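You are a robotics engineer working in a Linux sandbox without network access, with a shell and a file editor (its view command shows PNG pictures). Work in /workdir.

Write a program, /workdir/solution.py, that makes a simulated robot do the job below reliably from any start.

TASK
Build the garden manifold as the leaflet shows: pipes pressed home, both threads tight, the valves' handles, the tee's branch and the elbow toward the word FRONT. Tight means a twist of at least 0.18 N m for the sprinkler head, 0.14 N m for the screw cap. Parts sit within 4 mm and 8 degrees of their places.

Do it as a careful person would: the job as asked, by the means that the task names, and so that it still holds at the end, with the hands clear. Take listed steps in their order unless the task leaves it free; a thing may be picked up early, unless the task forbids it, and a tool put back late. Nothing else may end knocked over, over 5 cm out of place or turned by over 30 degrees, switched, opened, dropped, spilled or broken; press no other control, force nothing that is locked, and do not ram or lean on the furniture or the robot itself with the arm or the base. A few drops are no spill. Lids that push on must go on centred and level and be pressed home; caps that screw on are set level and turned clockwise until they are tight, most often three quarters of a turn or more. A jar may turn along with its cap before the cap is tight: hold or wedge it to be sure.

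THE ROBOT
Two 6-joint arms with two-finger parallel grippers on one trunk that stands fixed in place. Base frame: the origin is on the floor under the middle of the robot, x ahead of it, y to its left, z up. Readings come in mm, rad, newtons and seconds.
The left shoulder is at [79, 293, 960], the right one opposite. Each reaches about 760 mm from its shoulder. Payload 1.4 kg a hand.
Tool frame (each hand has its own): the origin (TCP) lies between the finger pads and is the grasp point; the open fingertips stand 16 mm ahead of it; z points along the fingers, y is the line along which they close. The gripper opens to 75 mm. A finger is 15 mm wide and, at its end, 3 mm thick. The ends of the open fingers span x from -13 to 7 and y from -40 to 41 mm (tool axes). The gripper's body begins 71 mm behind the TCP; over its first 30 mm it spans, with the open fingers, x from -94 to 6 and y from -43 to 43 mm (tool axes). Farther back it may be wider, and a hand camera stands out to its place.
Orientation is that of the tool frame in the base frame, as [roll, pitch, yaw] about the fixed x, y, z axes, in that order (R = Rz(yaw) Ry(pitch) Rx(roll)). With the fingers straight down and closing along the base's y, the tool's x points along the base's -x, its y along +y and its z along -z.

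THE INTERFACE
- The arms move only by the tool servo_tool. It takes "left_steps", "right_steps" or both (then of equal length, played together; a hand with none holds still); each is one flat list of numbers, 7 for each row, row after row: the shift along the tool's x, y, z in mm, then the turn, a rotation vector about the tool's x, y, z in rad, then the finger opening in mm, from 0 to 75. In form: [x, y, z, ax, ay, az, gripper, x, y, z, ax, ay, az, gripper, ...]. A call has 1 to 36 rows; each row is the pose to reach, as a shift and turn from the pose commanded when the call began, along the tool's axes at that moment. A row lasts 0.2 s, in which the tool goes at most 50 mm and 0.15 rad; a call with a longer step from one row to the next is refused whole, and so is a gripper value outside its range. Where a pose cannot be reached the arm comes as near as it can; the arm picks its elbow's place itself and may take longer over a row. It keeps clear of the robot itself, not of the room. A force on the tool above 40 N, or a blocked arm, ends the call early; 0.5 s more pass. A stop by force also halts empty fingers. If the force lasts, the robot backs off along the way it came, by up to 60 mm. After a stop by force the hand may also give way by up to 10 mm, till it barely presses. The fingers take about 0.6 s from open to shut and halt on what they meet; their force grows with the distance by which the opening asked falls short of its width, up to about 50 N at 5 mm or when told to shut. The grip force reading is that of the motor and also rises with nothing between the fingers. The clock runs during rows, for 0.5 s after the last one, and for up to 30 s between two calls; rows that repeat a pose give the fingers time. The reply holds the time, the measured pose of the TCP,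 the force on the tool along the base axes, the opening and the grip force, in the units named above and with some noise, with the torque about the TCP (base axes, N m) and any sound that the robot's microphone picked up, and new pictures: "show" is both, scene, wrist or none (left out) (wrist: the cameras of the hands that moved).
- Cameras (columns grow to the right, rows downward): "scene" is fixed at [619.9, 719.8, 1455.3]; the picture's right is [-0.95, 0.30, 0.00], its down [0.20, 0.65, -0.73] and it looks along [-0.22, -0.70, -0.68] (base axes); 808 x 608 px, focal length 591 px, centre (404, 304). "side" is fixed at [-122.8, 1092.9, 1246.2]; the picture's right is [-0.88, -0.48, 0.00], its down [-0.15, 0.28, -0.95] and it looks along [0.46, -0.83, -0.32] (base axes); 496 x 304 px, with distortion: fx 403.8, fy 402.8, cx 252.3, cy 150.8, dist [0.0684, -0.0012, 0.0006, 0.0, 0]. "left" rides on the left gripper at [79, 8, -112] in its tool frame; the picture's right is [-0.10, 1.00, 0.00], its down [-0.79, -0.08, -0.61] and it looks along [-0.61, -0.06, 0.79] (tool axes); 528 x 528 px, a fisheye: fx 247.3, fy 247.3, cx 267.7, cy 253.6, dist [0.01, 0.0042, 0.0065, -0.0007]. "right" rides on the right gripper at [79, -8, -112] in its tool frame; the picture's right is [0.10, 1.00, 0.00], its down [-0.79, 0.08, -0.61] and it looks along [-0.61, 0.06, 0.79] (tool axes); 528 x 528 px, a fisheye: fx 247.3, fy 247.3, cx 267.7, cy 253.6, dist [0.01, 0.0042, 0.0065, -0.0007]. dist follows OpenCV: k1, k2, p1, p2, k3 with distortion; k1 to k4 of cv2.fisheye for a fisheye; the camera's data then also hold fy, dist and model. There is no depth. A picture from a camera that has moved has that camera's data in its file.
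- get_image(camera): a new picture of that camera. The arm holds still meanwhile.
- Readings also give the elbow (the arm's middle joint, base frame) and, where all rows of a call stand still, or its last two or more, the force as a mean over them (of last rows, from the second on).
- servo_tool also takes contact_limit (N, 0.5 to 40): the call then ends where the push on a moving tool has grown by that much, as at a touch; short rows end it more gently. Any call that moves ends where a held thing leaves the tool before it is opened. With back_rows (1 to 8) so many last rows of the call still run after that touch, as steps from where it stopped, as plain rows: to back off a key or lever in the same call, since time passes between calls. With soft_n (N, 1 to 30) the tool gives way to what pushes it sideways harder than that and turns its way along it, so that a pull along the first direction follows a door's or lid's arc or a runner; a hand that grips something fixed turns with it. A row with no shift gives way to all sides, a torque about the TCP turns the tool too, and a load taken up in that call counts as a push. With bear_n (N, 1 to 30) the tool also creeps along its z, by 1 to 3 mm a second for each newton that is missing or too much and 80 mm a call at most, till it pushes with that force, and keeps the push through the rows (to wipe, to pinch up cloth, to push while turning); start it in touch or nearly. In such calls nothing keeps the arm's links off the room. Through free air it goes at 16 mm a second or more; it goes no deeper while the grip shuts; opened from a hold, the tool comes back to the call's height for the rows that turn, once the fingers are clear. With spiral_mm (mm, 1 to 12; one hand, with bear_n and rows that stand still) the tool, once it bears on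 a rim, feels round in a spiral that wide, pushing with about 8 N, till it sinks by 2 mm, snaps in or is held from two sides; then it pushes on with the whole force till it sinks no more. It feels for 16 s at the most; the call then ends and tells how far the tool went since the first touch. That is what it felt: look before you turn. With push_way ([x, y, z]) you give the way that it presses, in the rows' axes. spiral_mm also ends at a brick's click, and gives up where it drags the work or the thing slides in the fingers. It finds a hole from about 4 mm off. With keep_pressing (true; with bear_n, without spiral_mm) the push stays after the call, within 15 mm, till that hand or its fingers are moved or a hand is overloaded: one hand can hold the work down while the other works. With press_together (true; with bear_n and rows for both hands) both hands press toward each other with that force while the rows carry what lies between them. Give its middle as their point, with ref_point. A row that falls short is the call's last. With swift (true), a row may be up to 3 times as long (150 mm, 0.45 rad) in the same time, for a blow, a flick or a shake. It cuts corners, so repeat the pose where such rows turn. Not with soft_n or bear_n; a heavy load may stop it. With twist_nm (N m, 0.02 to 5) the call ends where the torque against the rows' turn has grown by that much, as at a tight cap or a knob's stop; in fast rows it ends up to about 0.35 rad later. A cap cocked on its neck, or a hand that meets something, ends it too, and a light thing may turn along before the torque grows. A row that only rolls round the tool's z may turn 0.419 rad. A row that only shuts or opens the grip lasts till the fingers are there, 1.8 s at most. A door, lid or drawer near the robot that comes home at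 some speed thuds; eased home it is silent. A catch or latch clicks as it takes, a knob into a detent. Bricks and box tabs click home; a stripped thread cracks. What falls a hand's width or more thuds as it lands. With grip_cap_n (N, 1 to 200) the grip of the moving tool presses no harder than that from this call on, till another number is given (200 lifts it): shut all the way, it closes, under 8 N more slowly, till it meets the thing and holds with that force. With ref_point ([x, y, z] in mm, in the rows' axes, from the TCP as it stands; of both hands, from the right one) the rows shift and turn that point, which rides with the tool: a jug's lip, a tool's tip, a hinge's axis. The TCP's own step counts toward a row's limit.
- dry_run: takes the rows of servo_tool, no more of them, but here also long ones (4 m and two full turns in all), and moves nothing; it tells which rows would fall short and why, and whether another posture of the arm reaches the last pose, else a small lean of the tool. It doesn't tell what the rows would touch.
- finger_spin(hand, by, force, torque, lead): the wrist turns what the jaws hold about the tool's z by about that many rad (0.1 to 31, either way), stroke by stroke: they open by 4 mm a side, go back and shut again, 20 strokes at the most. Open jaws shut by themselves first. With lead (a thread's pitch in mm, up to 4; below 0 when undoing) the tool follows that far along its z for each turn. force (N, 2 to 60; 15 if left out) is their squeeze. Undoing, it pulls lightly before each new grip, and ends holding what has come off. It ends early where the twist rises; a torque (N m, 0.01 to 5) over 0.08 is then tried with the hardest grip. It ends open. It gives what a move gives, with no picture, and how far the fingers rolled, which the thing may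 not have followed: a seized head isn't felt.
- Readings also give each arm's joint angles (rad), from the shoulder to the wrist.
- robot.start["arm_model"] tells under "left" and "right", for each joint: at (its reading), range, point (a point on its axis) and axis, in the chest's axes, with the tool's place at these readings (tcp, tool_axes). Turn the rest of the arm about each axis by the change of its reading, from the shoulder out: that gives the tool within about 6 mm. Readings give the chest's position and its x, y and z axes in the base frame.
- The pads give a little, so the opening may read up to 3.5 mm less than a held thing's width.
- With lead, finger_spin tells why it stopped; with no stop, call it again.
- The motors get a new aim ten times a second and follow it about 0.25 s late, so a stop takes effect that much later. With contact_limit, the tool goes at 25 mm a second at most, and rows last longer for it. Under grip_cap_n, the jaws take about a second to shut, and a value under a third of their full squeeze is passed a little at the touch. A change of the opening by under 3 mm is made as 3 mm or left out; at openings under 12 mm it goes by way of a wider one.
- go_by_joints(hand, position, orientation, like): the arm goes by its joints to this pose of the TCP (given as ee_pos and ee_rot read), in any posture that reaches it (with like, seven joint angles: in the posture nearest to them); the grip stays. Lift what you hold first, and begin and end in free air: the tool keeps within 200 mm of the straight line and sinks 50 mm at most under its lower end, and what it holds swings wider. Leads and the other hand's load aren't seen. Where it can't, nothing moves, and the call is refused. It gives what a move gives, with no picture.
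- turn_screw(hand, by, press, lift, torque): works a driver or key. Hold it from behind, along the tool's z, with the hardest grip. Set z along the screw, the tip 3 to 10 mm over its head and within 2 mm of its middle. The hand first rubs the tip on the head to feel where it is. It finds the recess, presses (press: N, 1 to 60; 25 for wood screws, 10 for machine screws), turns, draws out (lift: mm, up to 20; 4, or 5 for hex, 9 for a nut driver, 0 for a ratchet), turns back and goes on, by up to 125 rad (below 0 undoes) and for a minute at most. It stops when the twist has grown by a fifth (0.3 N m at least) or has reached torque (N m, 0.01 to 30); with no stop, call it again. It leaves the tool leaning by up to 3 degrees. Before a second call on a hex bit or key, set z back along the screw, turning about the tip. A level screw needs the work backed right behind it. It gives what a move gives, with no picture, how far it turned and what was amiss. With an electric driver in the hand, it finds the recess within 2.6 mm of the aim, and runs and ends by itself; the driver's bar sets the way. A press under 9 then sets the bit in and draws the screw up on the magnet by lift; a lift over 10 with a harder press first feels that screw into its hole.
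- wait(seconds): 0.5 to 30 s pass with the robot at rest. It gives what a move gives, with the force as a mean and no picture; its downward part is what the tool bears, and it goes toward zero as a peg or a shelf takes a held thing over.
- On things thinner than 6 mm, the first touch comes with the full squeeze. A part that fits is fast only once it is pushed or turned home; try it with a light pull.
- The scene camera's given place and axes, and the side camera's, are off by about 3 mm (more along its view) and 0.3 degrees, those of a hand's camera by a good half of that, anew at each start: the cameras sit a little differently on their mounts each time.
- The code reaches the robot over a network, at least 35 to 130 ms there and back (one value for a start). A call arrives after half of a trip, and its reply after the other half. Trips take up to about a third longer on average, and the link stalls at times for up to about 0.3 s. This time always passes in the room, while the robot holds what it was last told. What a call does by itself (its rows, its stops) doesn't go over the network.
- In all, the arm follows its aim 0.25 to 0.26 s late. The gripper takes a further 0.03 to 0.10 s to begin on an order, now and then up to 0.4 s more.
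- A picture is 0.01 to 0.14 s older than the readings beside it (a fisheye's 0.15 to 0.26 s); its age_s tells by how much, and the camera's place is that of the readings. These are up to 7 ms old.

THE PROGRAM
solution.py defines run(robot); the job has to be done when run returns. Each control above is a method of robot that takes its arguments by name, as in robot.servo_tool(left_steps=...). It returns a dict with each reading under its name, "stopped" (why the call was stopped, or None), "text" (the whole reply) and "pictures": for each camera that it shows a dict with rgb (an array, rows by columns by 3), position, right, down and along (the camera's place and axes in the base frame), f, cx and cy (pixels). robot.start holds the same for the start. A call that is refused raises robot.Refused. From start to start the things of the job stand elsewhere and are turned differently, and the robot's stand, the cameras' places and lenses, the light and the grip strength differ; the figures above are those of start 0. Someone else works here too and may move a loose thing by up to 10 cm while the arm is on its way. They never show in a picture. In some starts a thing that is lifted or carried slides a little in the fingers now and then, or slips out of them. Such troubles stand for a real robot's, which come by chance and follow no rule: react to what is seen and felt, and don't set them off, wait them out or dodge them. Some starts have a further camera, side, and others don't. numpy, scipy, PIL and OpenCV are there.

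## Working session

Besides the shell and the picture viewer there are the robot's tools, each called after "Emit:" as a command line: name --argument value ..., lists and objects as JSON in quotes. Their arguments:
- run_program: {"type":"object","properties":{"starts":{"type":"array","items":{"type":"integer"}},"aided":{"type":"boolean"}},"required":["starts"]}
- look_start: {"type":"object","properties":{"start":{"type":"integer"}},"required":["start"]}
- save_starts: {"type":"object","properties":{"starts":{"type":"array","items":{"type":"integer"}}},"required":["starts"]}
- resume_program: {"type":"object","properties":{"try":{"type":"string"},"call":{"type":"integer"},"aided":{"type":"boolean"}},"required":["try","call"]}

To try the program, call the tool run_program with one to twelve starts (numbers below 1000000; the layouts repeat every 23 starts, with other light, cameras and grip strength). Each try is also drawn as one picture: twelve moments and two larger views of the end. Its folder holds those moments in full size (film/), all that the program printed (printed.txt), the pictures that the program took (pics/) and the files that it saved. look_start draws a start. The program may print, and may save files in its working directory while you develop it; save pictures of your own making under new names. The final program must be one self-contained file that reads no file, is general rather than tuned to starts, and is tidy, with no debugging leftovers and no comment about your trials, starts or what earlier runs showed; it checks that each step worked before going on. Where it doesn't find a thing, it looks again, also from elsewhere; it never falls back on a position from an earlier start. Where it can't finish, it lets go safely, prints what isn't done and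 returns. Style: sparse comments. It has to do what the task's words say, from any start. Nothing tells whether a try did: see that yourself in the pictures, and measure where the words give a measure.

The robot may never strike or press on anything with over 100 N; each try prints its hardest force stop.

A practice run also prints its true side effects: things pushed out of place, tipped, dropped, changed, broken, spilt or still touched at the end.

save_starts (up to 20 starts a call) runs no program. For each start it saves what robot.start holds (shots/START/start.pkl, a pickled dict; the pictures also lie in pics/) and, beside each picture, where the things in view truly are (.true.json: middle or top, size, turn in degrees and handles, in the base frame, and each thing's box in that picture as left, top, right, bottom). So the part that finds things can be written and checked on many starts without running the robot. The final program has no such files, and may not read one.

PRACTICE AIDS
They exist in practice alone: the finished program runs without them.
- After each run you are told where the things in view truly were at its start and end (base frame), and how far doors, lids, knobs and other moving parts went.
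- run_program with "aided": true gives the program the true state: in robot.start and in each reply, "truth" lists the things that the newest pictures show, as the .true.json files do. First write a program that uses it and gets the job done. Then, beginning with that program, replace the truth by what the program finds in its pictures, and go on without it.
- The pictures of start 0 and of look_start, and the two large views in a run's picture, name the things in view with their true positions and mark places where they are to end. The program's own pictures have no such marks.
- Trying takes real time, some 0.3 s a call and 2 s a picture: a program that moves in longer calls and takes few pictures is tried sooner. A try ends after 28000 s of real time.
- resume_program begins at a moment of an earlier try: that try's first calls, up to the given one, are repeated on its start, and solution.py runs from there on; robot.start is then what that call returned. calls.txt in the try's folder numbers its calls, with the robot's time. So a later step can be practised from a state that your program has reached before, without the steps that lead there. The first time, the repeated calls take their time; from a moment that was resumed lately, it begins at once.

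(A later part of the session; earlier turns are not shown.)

```bash
cd /workdir && cat src/m_cell.py src/i_clear.py
```

```text
# ---------------------------------------------------------------- the work place: moving about and looking

FITTINGS = ['screw cap', 'adaptor', 'blue valve', 'red valve', 'tee', 'washer', 'sprinkler head', 'hose tail', 'elbow',
            'stop end']
PIPES = ['long pipe'] * 2 + ['short pipe'] * 2 + ['stub pipe'] * 3
GAZE = np.array([-0.17, 0, 0.985])
AT_REST = spread((2, 2, 0.4), (2, 2, 3))


def around(point, half):
    return np.array([point[:2] - half, point[:2] + half])


def gazing(arm, point, swing, tilt, distance):
    """Tool poses at which the hand's camera sees the point just over the fingertips."""
    T = leaning(bearing(arm, point) + swing, tilt)
    return shifted(T, point - distance[:, None] * (T[:, :3, :3] @ GAZE) - (T @ arm.mount)[:, :3, 3])


class Cell:
    """Both arms and all that is known of the things before them."""

    def __init__(self, robot):
        self.world = World()
        self.arms = [Arm(robot, self.world, hand) for hand in SIDES]
        self.parts = [Body(name, SHAPES[name], np.eye(4)) for name in FITTINGS + PIPES]
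        self.slabs = {name: Body(name, SHAPES[name], np.eye(4)) for name in SLABS}
        self.header, self.zones, self.spots, self.parked = self.slabs['header'], [], [], set()
        self.table, self.last_seen = np.array([[230.0, -650], [680, 650]]), {}
        self.watcher, self.just_found, self.ghosts, self.decoys = None, [], [], []
        self.trying, self.failed, self.slant = [], [], 0.3

    def other(self, arm):
        return self.arms[arm is self.arms[0]]

    def held(self, arm):
        return next((part for part in self.parts if part.holder is arm), None)

    def loose(self):
        return [part for part in self.parts if part in self.world.bodies and not part.holder]

    def obstacles(self, *but):
        """Things at rest, those that have got out of sight on the manifold, and the room kept free."""
        bodies = self.world.bodies + [part for part in self.ghosts if part not in self.world.bodies]
        return [body for body in bodies if body not in but and not isinstance(body.holder, Arm)] + self.zones

    def in_way_of(self, arm):
        other = self.other(arm)
        return self.obstacles() + other.bulk(other.q, other.gap) + [part for part in self.parts if part.holder is other]

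    def load(self, arm, opening=None):
        """Balls that cover the hand and what it holds."""
        part = self.held(arm)
        if part:
            return np.vstack([hand_balls(arm.gap), carried(inverse(arm.T) @ part.T, kind_of(part.name).skin)])
        return np.vstack([hand_balls(arm.gap), hand_balls(opening or arm.gap)])

    def travel(self, arm, T, opening=None, look=False, alone=True):
        """Takes the tool to T by a clear way; the other arm first makes room if this one is to be alone."""
        if alone:
            self.park(self.other(arm))
        goal, margin = arm.joints(T)
        if margin < 0:
            raise NoWay('out of reach of the %s arm' % arm.hand)
        path = path_to(arm, goal, self.load(arm, opening), self.in_way_of(arm), self.held(arm) and self.table[0, 0] + 25)
        self.parked.discard(arm)
        if arm is self.watcher:
            self.watcher = None
        if not arm.follow(path, opening=opening, look=look) or arm.strained():
            raise Trouble('the %s arm was stopped on its way' % arm.hand)

    def park(self, arm):
        if arm not in self.parked:
            self.travel(arm, pose([270, 450 * SIDES[arm.hand], 1030]) @ leaning(0, 10 * DEG), alone=False)
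            self.parked.add(arm)

    def park_both(self):
        with suppress(NoWay):
            self.park(self.arms[0])
        for arm in self.arms[::-1]:
            self.park(arm)

    def lookout(self, arm, point, swing, tilt, distance):
        """A pose from which the hand's camera has the point in plain view, if there is one."""
        far, tilts = (a.ravel() for a in np.meshgrid(distance + np.arange(0, 150, 20), tilt + np.arange(0, 0.8, 0.08),
                                                     indexing='ij'))
        T = gazing(arm, point, swing, tilts, far)
        q, margin = arm.joints(T)
        obstacles = self.in_way_of(arm)
        for k in np.flatnonzero(margin > 0.1):
            if room(arm, q[k:k + 1], self.load(arm, OPEN), obstacles) > 16:
                return T[k]

    def stand_by(self, arm, part, *below):
        """Brings the other hand's camera to see the part, and the things below it, from the side."""
        other, point = self.other(arm), part.centre - 10 * UP
        if other is self.watcher or self.held(other):
            return
        swings, tilts, distances = (a.ravel() for a in np.meshgrid(np.arange(-1, 1.1, 0.2), np.arange(0.3, 1.5, 0.2),
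                                                                   np.arange(170, 400, 35.0)))
        T = gazing(other, point, swings, tilts, distances)
        q, margin = other.joints(T)
        eyes = other.camera(T)[:, :3, 3]
        worth = (margin > 0.1) * norm(np.cross(unit(point - eyes), unit(point - arm.view.eye))) ** 2 / distances
        if part.name == 'washer':
            worth *= 0.1 + np.abs(unit(point - eyes)[:, 2])
        lowered = arm.joints(shifted(arm.T, -45 * UP) @ pose([0, 0, -15]))[0]
        working, load = arm.bulk(arm.q, 50) + arm.bulk(lowered, 50) + [part], self.load(other, OPEN)
        wide = load + [0, 0, 0, 10 + 3 * len(self.failed)]
        screens = self.obstacles(part, *below) + arm.bulk(arm.q, arm.gap)
        skin = apply(part.T, kind_of(part.name).skin[::5, :3])
        targets, best = [skin, skin * [1, 1, 0] + (skin[:, 2].min() - 30) * UP], (0, None)
        for k in np.argsort(-worth):
            if worth[k] <= best[0]:
                break
            if room(other, q[k:k + 1], load, self.obstacles()) > 16 and room(other, q[k:k + 1], wide, working) > 20:
                shown = [np.mean(cast(screens, eyes[k], unit(points - eyes[k]))[0] > norm(points - eyes[k])) for points in targets]
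                best = max(best, (worth[k] * shown[0] * (0.3 + 0.7 * shown[1]), k), key=lambda option: option[0])
        if best[0]:
            with suppress(NoWay):
                self.travel(other, T[best[1]], OPEN, alone=False)
                self.watcher = other

    def second_look(self, arm):
        """Adds the other hand's picture, if it stands by, to the one that this hand has just taken."""
        if self.watcher is not self.other(arm):
            return [arm.view]
        self.watcher.look()
        arm.view.T = arm.camera()
        return [arm.view, self.watcher.view]

    def try_view(self, arm, T, alone=True):
        with suppress(NoWay):
            self.travel(arm, T, None if self.held(arm) else OPEN, look=True, alone=alone)
            return True

    def look_at(self, shots):
        """Pictures of places, each given as point, swing, tilt and distance."""
        taken = []
        for point, *how in shots:
            for arm in sorted(self.arms, key=lambda arm: norm(point - shoulder(arm.hand))):
                T = self.lookout(arm, point, *how)
                if T is not None and self.try_view(arm, T, point[1] * SIDES[arm.hand] < 150):
                    base = min((b for b in self.slabs.values() if b in self.world.bodies), key=lambda b: norm(b.centre - point))
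                    taken.append((arm.view, base, inverse(base.T)))
                    break
        return [view.moved(base.T @ then) for view, base, then in taken]

    def sight(self, arm, body, seen):
        """Takes in a board or the header as found in the arm's last picture."""
        if body not in self.world.bodies:
            flat = pose([*seen.T[:2, 3], TABLE_Z]) @ turn(2, np.arctan2(seen.T[1, 0], seen.T[0, 0]))
            self.world.put(body, flat, spread((60, 60, 0.3), (0.15, 0.15, 20)))
        self.world.measure(body, seen.T, arm.sensitivity(camera=True), spread(3, 0.8))
        self.world.observe(arm, arm.view)

    def find_boards(self):
        names = ['pipe board', 'fittings board']
        for x, y, z, sure in ((370, 330, 1000, 0.5), (350, 400, 1030, 0.45), (400, 280, 1020, 0.35), (320, 350, 980, 0.25)):
            seen = []
            for arm in self.arms:
                side = SIDES[arm.hand]
                self.travel(arm, pose([x, y * side, z]) @ leaning(0, 10 * DEG), OPEN, look=True, alone=False)
                seen.append([find_slab(name, arm.view, around(np.array([470, 370 * side]), 170), 10, 3.5) for name in names])
            pair = max([seen[0][0], seen[1][1]], [seen[0][1], seen[1][0]], key=lambda pair: sum(b.sureness for b in pair))
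            if min(board.sureness for board in pair) > sure:
                break
        else:
            raise Trouble('the two boards were not found')
        for arm, board in zip(self.arms, pair):
            self.sight(arm, self.slabs[board.name], board)
        left, right = (self.slabs[board.name].T[:3, 3] for board in pair)
        self.table = np.array([[(left[0] + right[0]) / 2 - 168, right[1] - 185], [(left[0] + right[0]) / 2 + 160, left[1] + 190]])
        self.zones = surroundings(left, right)

    def find_header(self):
        """Finds the header with each hand in turn, and free spots on the table before it."""
        area = np.array([[self.table[0, 0] + 80, -150], [self.table[1, 0] - 40, 170]])
        if self.header.slots is not None:
            area = around(self.header.T[:3, 3], 110)
        self.park_both()
        manifold = [part for part in self.parts if part.storey()]
        self.zones.append(Body('room', Shape(box(area[:, 0], area[:, 1] + [-170, 170], (TABLE_Z, self.summit()), UNKNOWN)), np.eye(4)))
        self.world.bodies = [body for body in self.world.bodies if body not in manifold + [self.header]]
        try:
            for arm in self.arms:
                any(self.spy_header(arm, area, swing) for swing in (0.5, 0.2, 0.8))
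        finally:
            self.zones.pop()
            self.world.bodies += manifold
            self.world.refresh()
        if self.header not in self.world.bodies:
            raise Trouble('the header was not found')

    def spy_header(self, arm, area, swing):
        T = self.lookout(arm, np.r_[area.mean(0), TABLE_Z], swing * SIDES[arm.hand], 0.3, 340)
        if T is None or not self.try_view(arm, T):
            return False
        seen = find_slab('header', arm.view, area, 5, 1.5, [self.header.T] * (self.header.slots is not None))
        if seen.sureness < 0.35 or (self.header in self.world.bodies and seen.T[:3, 0] @ self.header.T[:3, 0] < 0):
            return False
        self.sight(arm, self.header, seen)
        self.spots = self.spots or self.free_spots(arm.view)
        return True

    def summit(self):
        return max([TABLE_Z + 95] + [apply(p.T, p.shape.points)[:, 2].max() for p in self.parts if isinstance(p.holder, Body)])

    def free_spots(self, view):
        ring = np.array([(x, y, 0) for x in range(-30, 31, 10) for y in range(-30, 31, 10)])
        spots = [np.array([x, y, TABLE_Z]) for x in self.table[0, 0] + np.array([45, 85, 130]) for y in range(-140, 211, 70)]
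        return [spot for spot in spots if view.inside(view.project(spot + ring)).all()
                and np.mean(view.palette.suits(sample(view.rgb, view.project(spot + ring)), TABLE) > 0.03) > 0.8]

    def search(self, parts, area):
        """Looks for these parts within the area, and closer at those it is not sure of; returns the ones not found."""
        parts, area, inspected = list(parts), np.clip(area, *self.table), []
        for part in parts:
            self.world.forget(part)
        top = TABLE_Z + BOARD_TOP + 2 * max(part.shape.half.max() for part in parts)
        self.zones.append(Body('room', Shape(box(*area.T, (TABLE_Z, top), UNKNOWN)), np.eye(4)))
        try:
            xs, ys = (np.linspace(low, high, 2 * max(2, round((high - low) / 140)) + 1)[1::2] for low, high in area.T)
            views = self.look_at([(np.array([x, y, TABLE_Z + 20]), self.slant * (-1) ** (i + j), 0.1 + 0.2 * (x > xs[0]), 200)
                                  for j, y in enumerate(ys) for i, x in enumerate(xs[::(-1) ** j])])
            for _ in range(5):
                doubtful = []
                for body in find([part.name for part in parts], views, self.world.bodies + self.decoys, area, self.zones[:-1]):
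                    plain = body.T[2, 2] > 0.99 and body.T[2, 3] > TABLE_Z + 5 and body.sureness > 0.25
                    if plain or (body.sureness > 0.1 and any(norm(body.centre - point) < 30 for point in inspected)):
                        part = next(part for part in parts if part.name == body.name)
                        self.world.put(part, settled(body, self.world.bodies), about_middle(body, AT_REST))
                        self.ghosts = [ghost for ghost in self.ghosts if ghost is not part]
                        parts.remove(part)
                    elif all(norm(body.centre - point) >= 30 for point in inspected):
                        doubtful.append(body.centre)
                if not doubtful:
                    break
                inspected += doubtful
                views += self.look_at([(point, swing, 0.45, 160) for point in doubtful for swing in (-0.8, 0.8)])
        finally:
            self.zones.pop()
        return parts

    def home_area(self, name):
        """The board that parts of this name are laid out on, and the table next to it."""
        board = self.slabs['pipe board' if name in PIPES else 'fittings board']
        return around(board.T[:3, 3], np.abs(board.T[:2, :2]) @ board.shape.half[:2] + (45, 85))


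# ---------------------------------------------------------------- keeping clear of things

FAR = 25.0
FINGER_SKIN = np.vstack([skin[(skin[:, 2] > low) & (skin[:, 2] <= high)] for spacing, low, high in ((6, -15, 20), (9, -62, -15))
                         for skin in [Shape(sum((block(piece, ROBOT) for piece in FINGER), [])).skin(spacing)]])
PALM = [(x, y, -84, 17) for x in (-80, -56, -32, -8) for y in (-36, -12, 12, 36)]
WRIST = [(-44, 0, z, 36) for z in (-115, -145, -175)]
UPPER_ARM_BALLS = [(0, 0, UPPER_ARM * s, 45) for s in (0.75, 1)]
FOREARM_BALLS = [(-60 * s, 0, 245 * s, 45) for s in (0.25, 0.5, 0.75, 1)]
MOTOR = [(25, 0, -45, 35), (58, 0, -70, 37), (84, 0, -70, 37)]
CAMERA = [(79, 0, -116, 26), (50, 0, -120, 22), (20, 0, -120, 22)]


def balls(points, radius=0.0):
    return np.c_[points, np.full(len(points), radius)]


def finger_balls(gap):
    finger = FINGER_SKIN + [0, gap / 2, 0]
    return balls(np.vstack([finger, finger * [1, -1, 1]]))


def hand_balls(gap):
    return np.vstack([finger_balls(gap), PALM, WRIST, CAMERA])


def carried(T, local):
    """Balls (x, y, z, radius) given in a frame, at each pose of that frame."""
    points = apply(T, local[:, :3])
    return np.concatenate([points, np.broadcast_to(local[:, 3:], points.shape[:-1] + (1,))], -1)


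def arm_balls(hand, q):
    frames = links(hand, q)[1:4]
    return np.concatenate([carried(T, np.array(local)) for T, local in zip(frames, (UPPER_ARM_BALLS, FOREARM_BALLS, MOTOR))], -2)


def clearance(sets, bodies, floor=TABLE_Z):
    """For each set of balls, the least distance to the bodies and the table, up to FAR."""
    points, radii = sets[..., :3].reshape(-1, 3), sets[..., 3].ravel()
    gaps = np.minimum(points[:, 2] - radii - floor, FAR)
    low, high = points.min(0, initial=np.inf), points.max(0, initial=-np.inf)
    for body in bodies:
        centre, half = body.centre, np.abs(body.T[:3, :3]) @ body.shape.half + FAR
        if (centre + half + 45 > low).all() and (centre - half - 45 < high).all():
            near = np.flatnonzero(points[:, 2] - radii < centre[2] + half[2])
            near = near[(np.abs(points[near] - centre) < half + radii[near, None]).all(1)]
            distance = body.shape.distances(apply(inverse(body.T), points[near])).min(1) - radii[near]
            gaps[near] = np.minimum(gaps[near], distance)
    return gaps.reshape(sets.shape[:-1]).min(-1, initial=FAR)


def surroundings(left, right):
    """Room kept for what stands behind and beside the two boards, and for the robot's trunk."""
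    x, left, right = (left[0] + right[0]) / 2, left[1], right[1]
    behind = block([(x + dx, y, TABLE_Z + z) for dx, z in ((140, 0), (230, 260), (400, 260), (400, 0))
                    for y in (right + 130, left - 110)], UNKNOWN)
    beside = block([(x + dx, right - dy, TABLE_Z + z) for dy, z in ((192, 0), (230, 75), (400, 75), (400, 0))
                    for dx in (-60, 200)], UNKNOWN)
    zones = [behind, beside, box((x + 100, x + 400), (left + 125, left + 400), (TABLE_Z, TABLE_Z + 350), UNKNOWN),
             box((-100, 125), (-400, 400), (0, 1020), UNKNOWN), box((-100, 80), (-70, 70), (0, 1500), UNKNOWN)]
    return [Body('surroundings', Shape(zone), np.eye(4)) for zone in zones]
```

```bash
cd /workdir && cat src/k_find.py
```

```text
# ---------------------------------------------------------------- finding things

BACKDROP = (WOOD, PLANK, UNKNOWN)
WAYS = 16


class Clues:
    """A picture's edges at half size, by their direction and by the material within; known things are left blank."""

    def __init__(self, view, known):
        self.view, self.made = view, (None, None)
        grid = np.stack(np.meshgrid(*(np.arange(0, n, 2.0) for n in view.size)), -1)
        material = [cast(known + view.hands, view.eye, view.rays(strip))[2] for strip in np.array_split(grid.reshape(-1, 2), 16)]
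        self.clear = view.inside(grid) & np.isin(np.concatenate(material), BACKDROP).reshape(grid.shape[:2])

    def gradients(self):
        """The edges' energy, and the cosine and sine of twice their direction."""
        image = cv2.GaussianBlur(np.log(self.view.rgb + 25), (0, 0), 0.8)
        gx, gy = cv2.Sobel(image, cv2.CV_32F, 1, 0) / 8, cv2.Sobel(image, cv2.CV_32F, 0, 1) / 8
        xx, xy, yy = dot(gx, gx), dot(gx, gy), dot(gy, gy) + 1e-9
        return xx + yy, (xx - yy) / (xx + yy), 2 * xy / (xx + yy)

    def patches(self, materials):
        """Where the colours suit one of the materials and an edge is near."""
        suits, energy = [self.view.palette.suits(self.view.rgb, material) for material in materials], self.gradients()[0]
        near = cv2.dilate(energy / (energy + 0.04 ** 2), np.ones((21, 21)))
        return cv2.blur(np.max(suits, 0) ** 0.5, (5, 5))[::2, ::2] * near[::2, ::2]

    def edges(self, material):
        suits, (energy, cos, sin) = self.view.palette.suits(self.view.rgb, material), self.gradients()
        within, beyond, maps = 0.08 + 0.92 * suits ** 0.4, 0.3 + 0.7 * (1 - 0.8 * suits) ** 0.5, []
        sharp = energy / (energy + (0.02 if material == WHITE else 0.04) ** 2)
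        for angle in np.arange(WAYS, dtype=np.float32) * 2 * np.pi / WAYS:
            step = np.round(2.3 * np.array([np.sin(angle), np.cos(angle)])).astype(int)
            across = np.maximum(np.cos(2 * angle) * cos + np.sin(2 * angle) * sin, 0) ** 2
            edges = sharp * across * np.roll(within, step, (0, 1)) * np.roll(beyond, -step, (0, 1))
            edges = cv2.blur(cv2.dilate(edges, np.ones((5, 5))), (5, 5))[::2, ::2]
            maps.append(np.int8(np.round(100 * (edges - 0.3) * self.clear)))
        return maps

    def maps(self, materials):
        if self.made[0] != materials:
            self.made = materials, np.array([self.edges(material) for material in materials])
        return self.made[1]


class Templates:
    """A thing's outline from all sides, as points, normals, materials and length."""
    COUNT, POINTS = 240, 56

    def __init__(self, name):
        self.shape, self.made = SHAPES[name], {}
        self.materials = sorted(set(self.shape.material) - {HOLE, UNKNOWN})
        k = np.arange(self.COUNT) + 0.5
        self.sides = turn(2, 2.39996 * k) @ turn(1, np.arccos(1 - 2 * k / self.COUNT))
        self.view = View(dict(right=(1, 0, 0), down=(0, -1, 0), along=-UP, position=220 * UP, f=300, cx=150, cy=150,
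                              rgb=np.zeros((300, 300, 3))))

    def make(self, side):
        if side not in self.made:
            body = Body('', self.shape, inverse(self.sides[side]) @ pose(-self.shape.centre))
            outline = Outline(self.view, [body], [body], 2.0)
            outline.keep(outline.inner < HOLE)
            run = np.cumsum(outline.length)
            k = np.searchsorted(run, (np.arange(self.POINTS) + 0.5) / self.POINTS * run[-1])
            self.made[side] = np.c_[outline.local[k], outline.normals[k] @ [[1, 0, 0], [0, -1, 0]] @ body.T[:3, :3],
                                    np.searchsorted(self.materials, outline.inner[k]), np.full(len(k), run[-1])]
        return self.made[side]

    def scores(self, clues, poses, shifts):
        """How well each pose, moved by each of its shifts, matches the picture's edges."""
        if len(poses) > 32:
            return np.vstack([self.scores(clues, poses[k:k + 32], shifts[k:k + 32]) for k in range(0, len(poses), 32)])
        view, maps = clues.view, clues.maps(self.materials)
        eyes = apply(inverse(poses), view.eye[None])[:, 0] - self.shape.centre
        rows = np.array([self.make(side) for side in (eyes @ self.sides[:, :3, 2].T).argmax(1)])
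        points = apply(poses, rows[..., :3])
        pixels = view.project(points)
        slopes = np.stack([view.project(points + axis) - pixels for axis in np.eye(3)], -1)
        normals = (slopes @ (rows[..., 3:6] @ np.swapaxes(poses[:, :3, :3], 1, 2))[..., None])[..., 0]
        way = np.round(np.arctan2(normals[..., 1], normals[..., 0]) * WAYS / (2 * np.pi)).astype(int) % WAYS
        index = (rows[..., 6].astype(int) * WAYS + way)[..., None].astype(np.int32)
        for axis, size in ((1, maps.shape[2]), (0, maps.shape[3])):
            place = np.float32(slopes[:, :, axis] / 2) @ np.float32(np.swapaxes(shifts, 1, 2))
            index = index * size + np.clip(place + np.float32(pixels[..., axis, None] / 2 + 0.5), 0, size - 1).astype(np.int32)
        return maps.ravel()[index].mean(1) / 100 * np.sqrt(rows[:, :1, 7])


templates_of = lru_cache(None)(Templates)


def top_height(points, known):
    """Height of the table or board under each point."""
    height = np.full(points.shape[:-1], TABLE_Z)
    for body in known:
        for (x0, x1), (y0, y1), (_, z) in SLABS.get(body.name, ()):
            x, y = np.moveaxis((points[..., :2] - body.T[:2, 3]) @ body.T[:2, :2], -1, 0)
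            height[(x > x0) & (x < x1) & (y > y0) & (y < y1)] = TABLE_Z + z
    return height


def settled(body, known):
    """The body's pose with the small error in its height over what it rests on taken out."""
    points = apply(body.T, body.shape.skin(3))
    lift = (top_height(points, known) - points[:, 2]).max()
    return shifted(body.T, lift * (abs(lift) < 3.5) * UP)


STEP, TILE = 3.0, 42.0


def guesses(name, clues, known, area, barred, count):
    """The best matching poses of a part that rests within the area (two corners), but not by the barred zones."""
    templates, shape, poses = templates_of(name), SHAPES[name], []
    for T in resting(name, sum(RESTS[name], [])):
        order = HOLDS[name][0] if abs(T[2, 2]) > 0.99 else 1
        turns = 1 if order == ROUND else int(np.pi / order * norm(apply(T, shape.points)[:, :2]).max() / STEP) + 1
        poses += list(turn(2, np.arange(turns) * 2 * np.pi / order / turns) @ T)
    poses = np.array(poses)
    levels = 8 * np.unique(np.round(apply(poses, shape.centre[None])[:, 0, 2] / 8 + 0.5))[:, None, None] * UP
    feet = np.array([points[np.argsort(points[:, 2] + np.arange(len(points)) % 4 * 6)[:24]]
                     for points in (apply(T, shape.points) for T in poses)])
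    tile = np.stack(np.meshgrid(*[np.arange(-TILE / 2, TILE / 2, STEP)] * 2, 0), -1).reshape(-1, 3)
    span = int((TILE + 2 * shape.radius) / 3) + 3
    around = 1.5 * np.stack(np.meshgrid(*[np.arange(-span, span + 1)] * 2, 0, indexing='ij'), -1).reshape(-1, 3)
    under = np.int32([(np.round((tile[:, None] + foot)[..., :2] / 1.5) + span) @ [2 * span + 1, 1] for foot in feet])
    patches, found = [c.patches(templates.materials) for c in clues], []
    for x, y in product(*(np.arange(low + TILE / 2, high + TILE / 2, TILE) for low, high in zip(*area))):
        middle, seen, votes = np.array([x, y, TABLE_Z]), [], 0
        for c, patch in zip(clues, patches):
            pixels = c.view.project(middle + tile + levels) / 2
            clear = sample(np.float32(c.clear), pixels)
            if clear.max() > 0.5 and norm(c.view.eye - middle) < 380:
                seen.append(c)
                votes = votes + clear * (sample(patch, pixels) - 0.25)
        if np.max(votes) > 0:
            lift = (np.float32(top_height(middle + around, known))[under] - np.float32(feet[:, None, :, 2])).max(-1) - TABLE_Z
            shifts = tile + lift[..., None] * UP
            scores = sum(templates.scores(c, shifted(poses, middle), shifts) for c in seen) / np.sqrt(len(seen))
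            found += [(scores[k].max(), shifted(poses[k], middle + shifts[k, scores[k].argmax()]))
                      for k in np.argsort(-scores.max(1))[:40]]
    return distinct(name, [(score, T) for score, T in found if clearance(balls(apply(T, [shape.centre])), barred, 0) > 20], count)


def distinct(name, options, count):
    """Of poses with their scores, the best ones that are not much alike."""
    chosen, centre = [], SHAPES[name].centre
    for _, T in sorted(options, key=lambda option: -option[0]):
        near = [U for U in chosen if norm(apply(T, centre) - apply(U, centre)) < 5 * STEP]
        if len(near) < 4 and all(likeness(name, T, U) < np.cos(25 * DEG) for U in near):
            chosen.append(T)
        if len(chosen) == count:
            break
    return chosen


def likeness(name, T, U):
    """Cosine of the angle by which two poses of a thing look different."""
    axis = T[:3, 2] @ U[:3, 2]
    if HOLDS[name][0] == 1:
        return min(axis, T[:3, 1] @ U[:3, 1])
    return abs(axis) if name in REVERSIBLE else axis


def refine(body, views, known, covariance):
    """Fits the body's pose to the edges in the pictures; covariance is that of its first guess, about its middle."""
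    frame = pose(body.centre) @ pose(rotation=body.T[:3, :3])
    local, step, A = inverse(frame) @ body.T, np.zeros(6), about(body.centre)
    for sigma in (3.0, 1.8, 1.1):
        outlines = [(view, Outline(view, [body], [body] + known + view.hands)) for view in views]
        matches = [Matches(view, outline, np.ceil(2 * sigma)) for view, outline in outlines if len(outline.owner)]
        for _ in range(3):
            H = np.linalg.inv(covariance)
            g = -H @ step
            for match in matches:
                pixels, rows = twist_rows(match.view, match.outline)
                way, trust = match.residuals(pixels, sigma)
                J, weights = rows @ A, trust * match.outline.length / 3 / sigma ** 2
                H, g = H + J.T @ (J * weights[:, None]), g + J.T @ (weights * way)
            step = step + np.linalg.solve(H, g)
            body.T = nudged(frame, step) @ local


def surface(body, view, among, outline):
    """The picture's colours at a grid of the pixels that show the body, and its material at each."""
    grid = np.stack(np.meshgrid(*map(np.arange, outline.pixels.min(0), outline.pixels.max(0), [2, 2])), -1)
    grid = grid[view.inside(grid)]
    _, owner, material = cast(among, view.eye, view.rays(grid))
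    return sample(view.rgb, grid)[owner == 0], material[owner == 0]


def evidence(body, views, known):
    """How much the pictures speak for the body, by its outline and its colours, and that outline's length."""
    total = seen = 0.0
    for view in views:
        among = [body] + known + view.hands
        outline = Outline(view, [body], among)
        if not len(outline.owner):
            continue
        support, length = Matches(view, outline, 2).support(body)
        total, seen = total + (support - 0.2) * length, seen + length
        colours, material = surface(body, view, among, outline)
        for m in set(material) - {HOLE, UNKNOWN}:
            suits = view.palette.suits(colours[material == m], m) ** 0.3
            total += 6 * np.sqrt(len(suits)) * (min(suits.mean(), 0.75) - 0.62)
    return total, seen


def hollowness(body, views, known):
    """How much darker the pictures are in the body's mouths than on the rest of it."""
    total = 0.0
    for view in views:
        among = [body] + known + view.hands
        outline = Outline(view, [body], among)
        if len(outline.owner):
            colours, material = surface(body, view, among, outline)
            light, mouth = np.log(colours.sum(1) + 30), material == HOLE
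            if mouth.any() and not mouth.all():
                total += 12 * np.sqrt(mouth.sum()) * np.clip(np.median(light[~mouth]) - np.median(light[mouth]), -0.3, 0.3)
    return total


def sureness(body, views, known):
    total, length = evidence(body, views, [other for other in known if other is not body])
    return total / (length + 40)


def missing(body, views, known):
    """Whether the pictures plainly show that the body is not there."""
    total, length = evidence(body, views, [other for other in known if other is not body])
    return total < 0.05 * length - 8


def apart(body, other):
    """The greatest distance between the same points of two poses of one thing."""
    return norm(apply(body.T - other.T, body.shape.points)).max()


def overlap(body, other):
    """Share of the body that lies within the other; pegs, on which parts stand, don't count."""
    if norm(body.centre - other.centre) > body.shape.radius + other.shape.radius or other.name.endswith('board'):
        return 0.0
    return np.mean(other.shape.distances(apply(inverse(other.T) @ body.T, body.shape.core)).min(1) < 0)


LEVEL, LOOSE = spread((3, 3, 0.7), (1.5, 1.5, 10)), spread(3, 10)


def tumbled(body, clues, known):
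    """The best matching poses near the body's place, however askew, as of a thing that has fallen among others."""
    templates, shape = templates_of(body.name), body.shape
    spins = turn(2, np.radians(np.arange(0, 360, 20 if HOLDS[body.name][0] == 1 else 360)))
    poses = (templates.sides[:, None] @ spins).reshape(-1, 4, 4) @ pose(-shape.centre)
    depths = poses[:, 2, 3] + (poses[:, 2, :3] @ shape.points[::7].T).min(1)
    poses = shifted(poses, body.centre * [1, 1, 0] + np.outer(top_height(body.centre[None], known) - depths, UP))
    grid = np.stack(np.meshgrid(*[np.arange(-16, 17, 4)] * 2, np.arange(-4, 17, 4)), -1).reshape(-1, 3)
    clues = sorted(clues, key=lambda c: norm(c.view.eye - body.centre))[:4]
    options = []
    for some in np.array_split(poses, len(spins)):
        scores = sum(templates.scores(c, some, np.broadcast_to(grid, (len(some), *grid.shape))) for c in clues)
        options += zip(scores.max(1), shifted(some, grid[scores.argmax(1)]))
    return distinct(body.name, options, 8)


class Sighting(Body):
    """A thing as fitted to the pictures, from a guess with a covariance; a free fit has a handicap."""

    def __init__(self, name, T, clues, known, covariance, handicap):
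        super().__init__(name, SHAPES[name], T)
        self.clues, self.handicap = [c for c in clues if c.view.may_show(self)], handicap
        self.views = [c.view for c in self.clues]
        refine(self, self.views, known, covariance)
        self.judge(known)

    def judge(self, known):
        total, length = evidence(self, self.views, known)
        self.worth, self.sureness, self.among = total - self.handicap * length, total / (length + 40), len(known)

    def free_of(self, known):
        return all(overlap(self, other) <= 0.1 for other in known)

    def or_better(self, poses, known, covariance, handicap):
        rivals = [Sighting(self.name, T, self.clues, known, covariance, handicap) for T in poses]
        return max([self] + [rival for rival in rivals if rival.free_of(known)], key=lambda rival: rival.worth)

    def reconsidered(self, known):
        """Itself, or a pose that suits better: any at all if it is doubtful, end for end, or turned about its axis."""
        best, sided = self, HOLDS[self.name][0] == 1
        if self.sureness < 0.22 and self.clues and self.name != 'washer':
            best = best.or_better(tumbled(self, self.clues, known), known, LOOSE, 0.1)
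        if self.name not in REVERSIBLE and not sided:
            flip = pose(2 * self.shape.centre[2] * UP) @ turn(1, np.pi)
            best = max(best, Sighting(self.name, best.T @ flip, self.clues, known, LEVEL, best.handicap + 0.02),
                       key=lambda body: body.worth + hollowness(body, body.views, known))
        if sided and best.T[2, 2] < 0.99:
            turned = max(best.T @ turn(2, np.radians(np.arange(20, 341, 20))),
                         key=lambda T: evidence(Body(self.name, self.shape, T), best.views, known)[0])
            best = best.or_better([turned], known, LOOSE, best.handicap + 0.03)
        best.sureness -= max(best.handicap - 0.05, 0)
        return best


def find(names, views, known, area, barred):
    """Looks for things of these names (one for each entry); returns those found, the surest first."""
    known, wanted, found, clues = list(known), list(names), [], [Clues(view, known) for view in views]
    candidates = [Sighting(name, T, clues, known, *freedom) for name in dict.fromkeys(names)
                  for T in guesses(name, clues, known, area, barred, 8 + 4 * names.count(name))
                  for freedom in ((LEVEL, 0), (LOOSE, 0.04))]
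    while candidates and wanted:
        candidates.sort(key=lambda body: body.worth / np.sqrt(len(body.views) or 1))
        body = candidates.pop()
        if body.name not in wanted or not body.free_of(known):
            continue
        if body.among < len(known):
            body.judge(known)
            candidates.append(body)
        else:
            found.append(body.reconsidered(known))
            known.append(found[-1])
            wanted.remove(body.name)
    return found


def find_slab(name, view, area, height, tilt, last=()):
    """Finds a board or the header by its colour against the table; it may seem off by this height and tilt."""
    (_, x), (_, y), (_, z) = SLABS[name][0]
    grid = np.stack(np.meshgrid(np.arange(-x - 21, x + 24, 6), np.arange(-y - 21, y + 24, 6), z / 2), -1).reshape(-1, 3)
    beyond = (np.abs(grid[:, :2]) - [x, y]).max(1)
    random = np.random.default_rng(0)
    chosen = random.permutation(np.flatnonzero(beyond > -24))[:500]
    grid, signs = grid[chosen], -np.sign(beyond[chosen])
    own = view.palette.suits(view.rgb, PLANK if name == 'header' else WOOD)
    mask = cv2.GaussianBlur(own ** 0.3 - view.palette.suits(view.rgb, TABLE) ** 0.3, (0, 0), 1.5)
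    steps, results = np.array([15, 15, height, tilt * DEG, tilt * DEG, 10 * DEG]), []
    for yaw in (-150, -90, -30):
        tries = np.c_[random.uniform(*area, (2000, 2)), np.zeros((2000, 3)), random.normal(yaw, 25, 2000) * DEG]
        for k in range(18):
            poses = pose(tries[:, :3] + TABLE_Z * UP) @ turn(0, tries[:, 3]) @ turn(1, tries[:, 4]) @ turn(2, tries[:, 5])
            pixels = (view.project(apply(poses[j:j + 100], grid)) for j in range(0, len(poses), 100))
            scores = np.concatenate([(sample(mask, p) * view.inside(p)) @ signs for p in pixels]) / len(signs)
            scores -= 0.002 * norm(tries[:, 2:5] / steps[2:5]) ** 2
            best = np.argsort(-scores)[:20]
            tries = np.repeat(tries[best], 15, 0) + random.normal(size=(300, 6)) * steps * 0.86 ** k
        results.append((scores[best[0]], poses[best[0]]))
    score, T = max(results, key=lambda result: result[0])
    T = T @ turn(2, np.pi * (T[0, 1] < 0))
    poses = [T @ turn(2, angle) @ pose([x, 0, 0]) for angle in (0, np.pi) for x in (0, -10, 10)] if name == 'header' else [T]
    bodies = [Body(name, SHAPES[name], T) for T in [*poses, *last]]
    for body in bodies:
        refine(body, [view], [], spread((5, 5, min(height, 5)), (min(tilt, 1.5), min(tilt, 1.5), 2)))
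        body.sureness = score
    return max(bodies, key=lambda body: evidence(body, [view], [])[0])
```

```bash
cd /workdir && cat src/j_grips.py src/n_routes.py; cat t77.py
```

```text
# ---------------------------------------------------------------- ways to hold and to rest each part

ROUND, PLAY = 24, 16.0
EVERY_SPIN = tuple(range(0, 360, 15))
STRAYS = pose(np.array([(x, 0, z) for x in (-2.0, 2.0) for z in (-2.0, 2.5)]))


def zone(height, width, cost=0.0, spins=(0,), depths=(0, 7), x=0.0, y=0.0):
    return pose([x, y, height]), width, cost, spins, [(0, 0, depth) for depth in depths]


def pipe_zones(*heights):
    return [zone(height, 2 * PIPE, 0.004 * height, depths=(0, 7.5)) for height in heights]


VALVE_ZONES = [zone(70.5, 2 * FITTING, 0.1, EVERY_SPIN, (3, 7)), zone(42, 37, 0.2, (90, 270), (5,)),
               zone(42, 37, 0.5, (60, 75, 105, 120, 240, 255, 285, 300), (5,))]
# each part's number of turns that look alike, and where the pads may take it
HOLDS = {
    'long pipe': (ROUND, pipe_zones(50, 68, 85, 100)),
    'short pipe': (ROUND, pipe_zones(44, 54, 66)),
    'stub pipe': (ROUND, pipe_zones(42, 50)),
    'blue valve': (1, VALVE_ZONES),
    'red valve': (1, VALVE_ZONES),
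    'tee': (1, [zone(42, 2 * FITTING, 0, (90, 270), (0,)), zone(66, 2 * FITTING, 0.15, EVERY_SPIN, (3,)),
                zone(66, 2 * FITTING, 0.4, (0, 180), (8,)), zone(12, 2 * FITTING, 0.6, (0, 180), (8,))]),
    'elbow': (1, [zone(24, 2 * FITTING, 0, (90, 270)), zone(13, 2 * FITTING, 0.3, (0, 180), (4, 7)),
                  zone(28, 53.2, 0.6, (0, 180), (0, 4), y=-13.2)]),
    'adaptor': (6, [zone(28, 31, 0, (90,)), zone(11, 2 * FITTING, 0.5, (0, 15, 30, 45), (7,)),
                    zone(41, 19.4, 0.8, (0, 15, 30, 45), (10,))]),
    'hose tail': (ROUND, [zone(16, 2 * FITTING), zone(43, 14.2, 0.8, depths=(10,))]),
    'sprinkler head': (ROUND, [zone(10, 31.8, depths=(6, 9)), zone(14, 31.8, 0.3, depths=(6, 9))]),
    'screw cap': (ROUND, [zone(10, 31.2, depths=(6, 9)), zone(5, 31.2, 0.8, depths=(9,))]),
    'stop end': (ROUND, [zone(15, 2 * FITTING, depths=(2, 7)), zone(8, 2 * FITTING, 0.8, depths=(7,))]),
    'washer': (ROUND, []),
    'header': (1, [zone(62, 2 * FITTING, 0, EVERY_SPIN[::2], (4,), x=OUTLETS[0])]),
}


REVERSIBLE = ('long pipe', 'short pipe', 'stub pipe', 'washer')
# how a part may come to lie (lean, and turn about its axis): steady ways, in which it may be set down, and others
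STANDING, LYING, UPSIDE_DOWN = (0, 0), (90, 0), (180, 0)
VALVE_RESTS = [STANDING, (93, 15), (93, 165)], [UPSIDE_DOWN, (90, -90)]
RESTS = {
    'long pipe': ([STANDING, LYING], []),
    'short pipe': ([STANDING, LYING], []),
    'stub pipe': ([STANDING, LYING], []),
    'blue valve': VALVE_RESTS,
    'red valve': VALVE_RESTS,
    'tee': ([STANDING, LYING, (90, 180)], [UPSIDE_DOWN]),
    'elbow': ([LYING, (90, 180)], [STANDING, (15, 90)]),
    'adaptor': ([STANDING, (85, 0)], [(112, 0), UPSIDE_DOWN]),
    'hose tail': ([STANDING, LYING], [(104, 0), UPSIDE_DOWN]),
    'sprinkler head': ([STANDING, (101, 0)], [(25, 0), (163, 0)]),
    'screw cap': ([STANDING, LYING], [(28, 0), (152, 0), UPSIDE_DOWN]),
    'stop end': ([STANDING, LYING], [(25, 0), UPSIDE_DOWN]),
    'washer': ([STANDING], []),
}


def resting(name, ways):
    """The part's poses on a level top at height 0, with its middle over the origin."""
    shape, poses = SHAPES[name], []
    for lean, spin in ways:
        T = turn(1, lean * DEG) @ turn(2, spin * DEG)
        poses.append(shifted(T, -np.r_[apply(T, shape.centre)[:2], apply(T, shape.points)[:, 2].min()]))
    return np.array(poses)


def wall_grips():
    """One finger goes into the washer's hole, down to its underside; taken across, the washer would squash."""
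    tilts = np.arange(0, 61, 7.5) * DEG
    tips = pose(np.outer(np.interp(tilts, (0, 0.5, 0.8), (0.4, 4.5, 6.4)), (1, 0, 0)) + 15 * UP)
    grips = np.vstack([leaning(spin, tilts) @ inverse(tips) for spin in (0, np.pi)])
    return shifted(grips, [0, 12.3, 0] - apply(grips, FINGER[0][:4])[..., 2:].min(1) * UP)


class Kind:
    """All grips that suit a part, as tool poses in its frame."""

    def __init__(self, name):
        self.shape, (order, zones) = SHAPES[name], HOLDS[name]
        self.round, self.alike = order == ROUND, turn(2, np.arange(order) * 2 * np.pi / order)
        if name in REVERSIBLE:
            self.alike = np.vstack([self.alike, self.alike @ pose(2 * self.shape.centre[2] * UP) @ turn(1, np.pi)])
        self.skin = balls(self.shape.skin(7))
        itself, tilts = [Body(name, self.shape, np.eye(4))], np.arange(-150, 151, 7.5) * DEG
        grips = list(wall_grips()) if name == 'washer' else []
        widths, costs = [4.3] * len(grips), [0.0] * len(grips)
        for frame, width, cost, spins, touches in zones:
            for spin, touch in product(spins, touches):
                G = frame @ leaning(spin * DEG, tilts) @ inverse(pose(touch))
                shut = clearance(carried(G, hand_balls(width + 3)), itself, -np.inf)
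                wide = clearance(carried(G @ pose([0, 0, -12]), hand_balls(width + PLAY)), itself, -np.inf)
                palm = clearance(carried(G, np.array(PALM + CAMERA)), itself, -np.inf)
                # a finger that is a little off must not shut on a wider stretch of the part
                astray = clearance(carried(G[:, None] @ STRAYS, finger_balls(width)), itself, -np.inf).min(1)
                good = (shut > 1) & (wide > 2) & (palm > 5)
                grips += list(G[good])
                widths += [width] * good.sum()
                costs += list(cost + 0.02 * touch[2] - 0.4 * np.clip(astray[good] + 0.3, -2.5, 0))
        self.grips, self.widths, self.costs = np.array(grips), np.array(widths), np.array(costs)

    def squared(self, T):
        """T with a round part turned about its axis so that its y axis lies level."""
        across = np.cross(UP, T[:3, 2])
        if not self.round or norm(across) < 0.15:
            return T
        return pose(T[:3, 3], np.column_stack([np.cross(unit(across), T[:3, 2]), unit(across), T[:3, 2]]))


kind_of = lru_cache(None)(Kind)


# ---------------------------------------------------------------- routes of a part from hand to hand

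BACK, LIFT, HOVER, HOP = 32.0, 30.0, 20.0, 1.5
SPINS = turn(2, np.radians(EVERY_SPIN))
NOTCH = 7.5 * DEG
NOTCHES = turn(2, np.arange(48) * NOTCH)
TIPS = np.vstack([balls([FINGER[0][0], FINGER[0][1], FINGER[1][2]]), PALM, CAMERA])
ROOTS = finger_balls(0)[:, 2] < -25


class Grips:
    """The grips to choose from; the last may be one that a hand has already."""

    def __init__(self, part):
        kind, self.part = kind_of(part.name), part
        self.tools, self.widths, self.costs = kind.grips, kind.widths, kind.costs
        self.slack = np.full(len(self.costs), 1.5 * (part.name == 'washer'))
        if isinstance(part.holder, Arm):
            self.tools = np.vstack([self.tools, [inverse(part.T) @ part.holder.T]])
            self.widths, self.costs = np.r_[self.widths, part.holder.gap + 1], np.r_[self.costs, np.inf]
            self.slack = np.r_[self.slack, self.slack[0] + 1]


class Station:
    """A place for a part, with the cost of holding it there by each arm, in each pose, with each grip."""

    def __init__(self, cell, grips, poses, lift=LIFT, work=0.0, extra=0.0, tilts=(0, 81)):
        self.cell, self.grips, self.poses, self.lift, self.work, self.extra = cell, grips, poses, lift, work, extra
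        self.cost = np.full((2, len(poses), len(grips.tools)), np.inf, np.float32)
        self.play = np.zeros(self.cost.shape, np.int8)
        up = np.swapaxes(poses[:, 2] @ grips.tools, 0, 1)
        lowest = (up[..., :3] @ TIPS[:, :3].T - TIPS[:, 3]).min(-1) + up[..., 3]
        tilt = np.arccos(np.clip(-up[..., 2], -1, 1))
        fair = (lowest > TABLE_Z - 2) & (np.abs(up[..., 1]) < 0.75) & (tilt < tilts[1] * DEG)
        tools, costs, tilt = self.tool(*np.nonzero(fair)), np.broadcast_to(grips.costs, fair.shape)[fair], tilt[fair] - tilts[0] * DEG
        edge_on = 2.5 * np.maximum(tilt - 0.45, 0) ** 2 * (grips.part.name == 'washer')
        for cost, arm in zip(self.cost, cell.arms):
            q, margins = arm.joints(np.array([tools, tools @ pose([0, 0, -BACK]), shifted(tools, lift * UP)]))
            margin, reach = margins.min(0) + 0.04 * np.isinf(costs), norm(tools[:, :2, 3] - shoulder(arm.hand)[:2])
            cost[fair] = np.where(margin > 0.06, 0.04 / np.maximum(margin, 0.06) + 0.1 * q[0, :, 4] ** 2 + 0.04 * q[0, :, 5] ** 2
                                  + (0.3 + 0.5 * work) * tilt ** 2 + 0.5 * tools[:, 2, 1] ** 2
                                  + (0.2 + 0.8 * work) * (reach / 600) ** 4 + edge_on, np.inf)
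            for T in (T for failed, T in cell.failed if failed is arm):
                cost[fair] += np.exp(-(norm(tools[:, :3, 3] - T[:3, 3]) / 25) ** 2 - ((tools - T)[:, :3, :3] ** 2).sum((1, 2)) / 0.2)
        self.best = self.cost.min(1)

    def tool(self, k, grip):
        return self.poses[k] @ self.grips.tools[grip]

    def charge(self, cost):
        self.cost += cost
        self.best = self.cost.min(1)

    def check(self, side, k, grip):
        """Adds the cost of tight room to one choice; returns whether that had been done before."""
        if self.play[side, k, grip]:
            return True
        arm, tool, width = self.cell.arms[side], self.tool(k, grip), self.grips.widths[grip]
        obstacles = self.cell.obstacles(self.grips.part)
        backed = tool @ pose(np.outer([0, -0.2, -0.5, -1], BACK * UP))
        raised = shifted(tool, np.outer([0.5, 1], self.lift * UP))
        q = arm.joints(np.vstack([backed, raised]))[0]
        body = room(arm, q, np.array(PALM + WRIST + CAMERA), obstacles).min() - 3
        shut, wide = (clearance(carried(shifted(tool, -UP), finger_balls(width + play)), obstacles) for play in (0, PLAY))
        lifted = clearance(carried(raised, finger_balls(width)), obstacles).min() + 2
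        options = [(np.inf, PLAY)]
        for play, cost in ((PLAY, 0.0), (PLAY / 2, 0.4)):
            fingers = carried(backed, finger_balls(width + play))
            tips, roots = (clearance(fingers[:, chosen], obstacles).min() for chosen in (~ROOTS, ROOTS))
            tips, roots = min(tips, lifted) + 1.5 * self.grips.slack[grip], min(roots, body) + 1.5 * self.grips.slack[grip]
            if min(tips, roots) > 0.5 and shut > min(wide - 0.5, 0.5):
                options.append((cost + 0.8 * np.exp(-tips / 3) + 1.2 * np.exp(-roots / 5), play))
        cost, self.play[side, k, grip] = min(options)
        self.cost[side, k, grip] += cost
        self.best[side, grip] = self.cost[side, :, grip].min()
        return False

    def checked(self):
        for choice in zip(*np.nonzero(np.isfinite(self.cost))):
            self.check(*choice)
        return self.cost + self.grips.costs

    def choose(self, side, grip):
        return side, self.cost[side, :, grip].argmin(), grip


def cheapest(stations):
    """The least cost of holding a part in one and the same way at all these stations, and that way."""
    while True:
        costs = sum(station.cost for station in stations) + stations[0].grips.costs
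        choice = np.unravel_index(costs.argmin(), costs.shape)
        if np.isinf(costs[choice]) or all([station.check(*choice) for station in stations]):
            return costs[choice], choice


def widest_sweep(costs):
    """The worth of the best clockwise run through neighbouring poses, and its arm, first pose, grip and steps."""
    gain = np.where(np.isinf(costs), -np.inf, np.exp(-0.4 * costs))
    sums = np.cumsum([np.roll(gain, steps, 1) for steps in range(21)], 0)[2:]
    steps, side, k, grip = np.unravel_index(sums.argmax(), sums.shape)
    return sums.max(), (side, k, grip, steps + 2)


def steadied_sweep(turns, holds):
    """The same where one arm has to hold the part below meanwhile, and that arm's choice."""
    free, holding, options = turns.checked(), holds.checked(), [(-np.inf, None, None)]
    hand = hand_balls(turns.grips.widths.max() + PLAY)
    for side, k, grip in zip(*np.nonzero(np.isfinite(holding))):
        holder, arm, fair = holds.cell.arms[side], holds.cell.arms[1 - side], np.isfinite(free[1 - side])
        if fair.any():
            bulk = holder.bulk(holder.joints(holds.tool(k, grip))[0], holds.grips.widths[grip])
            q, costs = arm.joints(turns.tool(*np.nonzero(fair)))[0], np.full(free.shape, np.inf)
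            gaps = np.minimum(room(arm, q, hand, bulk[-1:]), room(arm, q, hand, bulk[:-1]) - 7 - 2 * min(len(holds.cell.failed), 5))
            costs[1 - side][fair] = free[1 - side][fair] + np.where(gaps > 3, np.exp(-np.abs(gaps) / 6), np.inf)
            worth, sweep = widest_sweep(costs)
            options.append((worth * np.exp(-0.3 * holding[side, k, grip]), sweep, (side, k, grip)))
    return max(options, key=lambda option: option[0])


def start_station(cell, grips):
    kind = kind_of(grips.part.name)
    return Station(cell, grips, kind.squared(grips.part.T) @ kind.alike)


def resting_stations(cell, grips):
    """Stations on the free spots of the table."""
    name, stations = grips.part.name, []
    kind, ways, obstacles = kind_of(name), RESTS[name][0], cell.obstacles(grips.part)
    for spot, (way, T) in product(cell.spots, zip(ways, resting(name, ways))):
        steady = way == STANDING or HOLDS[name][0] == 1
        yaws = np.arange(0, 360 / (HOLDS[name][0] if way == STANDING else 1 + (name in REVERSIBLE)), 30)
        poses = shifted(turn(2, yaws * DEG) @ T, spot)
        gaps = clearance(carried(poses, kind.skin), obstacles, -np.inf)
        for U in poses[(gaps > 20) & (apply(poses, kind.skin[:, :3])[..., 0].min(1) > cell.table[0, 0] + 22)]:
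            stations.append(Station(cell, grips, U @ kind.alike, extra=HOP + 0.8 * (not steady)))
    return stations


def plan(cell, part, goal):
    """The cheapest route to the goal: its cost, and for each station on it the arm, the pose and the grip."""
    grips, holder = Grips(part), part.holder
    if part.name == 'washer':
        end, level = (Station(cell, grips, goal.over_mouth(1, 0, lean), HOVER, 0.3) for lean in (HOOK, RELEASE))
        end.charge(level.cost / 2)
    else:
        end = Station(cell, grips, goal.seat() @ SPINS, goal.depth + HOVER, 1.0)
    if HOLDS[part.name][0] == 1:
        end.charge(np.array([0.7 * (spin > 0) + 0.5 * abs(wrap(spin * DEG)) for spin in EVERY_SPIN])[:, None]
                   * (1 + 2 * (part.name == 'elbow')))
    start = None if holder else start_station(cell, grips)
    rests = None
    for _ in range(4000):
        togo, via = end.best, np.full(end.best.shape, -1)
        if rests:
            there = np.array([rest.best for rest in rests])
            for _ in range(3):
                onward = (there + grips.costs + togo).min((1, 2)) + [rest.extra for rest in rests]
                through = there + onward[:, None, None]
                via, togo = np.where(through.min(0) < togo, through.argmin(0), via), np.minimum(through.min(0), togo)
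        route, station = [], start
        choice = (cell.arms.index(holder), len(grips.costs) - 1) if holder else None
        cost = togo[choice] if holder else (start.best + grips.costs + togo).min()
        if rests is None and cost > HOP + 1.2:
            rests = resting_stations(cell, grips)
            continue
        while station is not end and np.isfinite(cost):
            if station:
                choice = np.unravel_index((station.best + grips.costs + togo).argmin(), togo.shape)
                route.append((station, station.choose(*choice)))
            station = end if via[choice] < 0 else rests[via[choice]]
            route.append((station, station.choose(*choice)))
        if all([station.check(*choice) for station, choice in route]):
            return cost, route
    return np.inf, []
from t32 import *
import re,pv
out=[]
for d in sorted(glob.glob('runs/03[345]_*'))[int(sys.argv[1])::2]:
    s=open(d+'/out.txt').read(); m=re.search(r">search (\d+) \['screw cap', 'adaptor'.*?\n(.*?)   find",s,re.S)
    if not m or not os.path.exists(d+'/tape.pkl') or not glob.glob(d+'/s[0-9]*.pkl'): continue
    a=int(m[1]); calls=[int(x) for x in re.findall(r'^ +(\d+)[lr] travel<try_view',m[2],re.M)]
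    n=min(int(re.findall(r's(\d+).pkl',f)[0]) for f in glob.glob(d+'/s[0-9]*.pkl')); c=load(d[5:],n)
    log,files=load_tape(d); V=[look_of(log,files,k) for k in calls]
    board=c.slabs['fittings board']; views=[]
    for _,v,B in V:
        b=[x for x in B if x.name=='fittings board'][0]; views.append(v.moved(board.T@inverse(b.T)))
    known=[Body(b.name,b.shape,b.T) for b in c.world.bodies if b.name!='stop end']
    T=[t for k in range(1,n) if len(log[k])>2 and isinstance(log[k][2],dict) for t in log[k][2].get('truth',[]) if t['name']=='stop end']
    if not T: continue
    T=T[0]; area=c.home_area('stop end'); clues=[Clues(v,known) for v in views]
    S=[Sighting('stop end',G,clues,known,*fr) for G in guesses('stop end',clues,known,area,c.zones,12) for fr in ((LEVEL,0),(LOOSE,0.04))]
    S=[b for b in S if b.free_of(known)]; key=lambda b:b.worth/np.sqrt(len(b.views) or 1)
    real=[b for b in S if norm(b.centre-T['centre'])<12]; fake=[b for b in S if norm(b.centre-T['centre'])>=20]
    f=lambda L:(lambda b:'%4.0f %.2f n%d %s'%(key(b),b.sureness,len(b.views),b.centre.round()))(max(L,key=key)) if L else '   -'
    print(d[5:],'%2d'%(int(d.split('start')[1])%23),'t%3d'%T['tilt'],'z%d'%T['centre'][2],'| real',f(real),'| fake',f(fake),flush=True); pv._pal.clear()
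```

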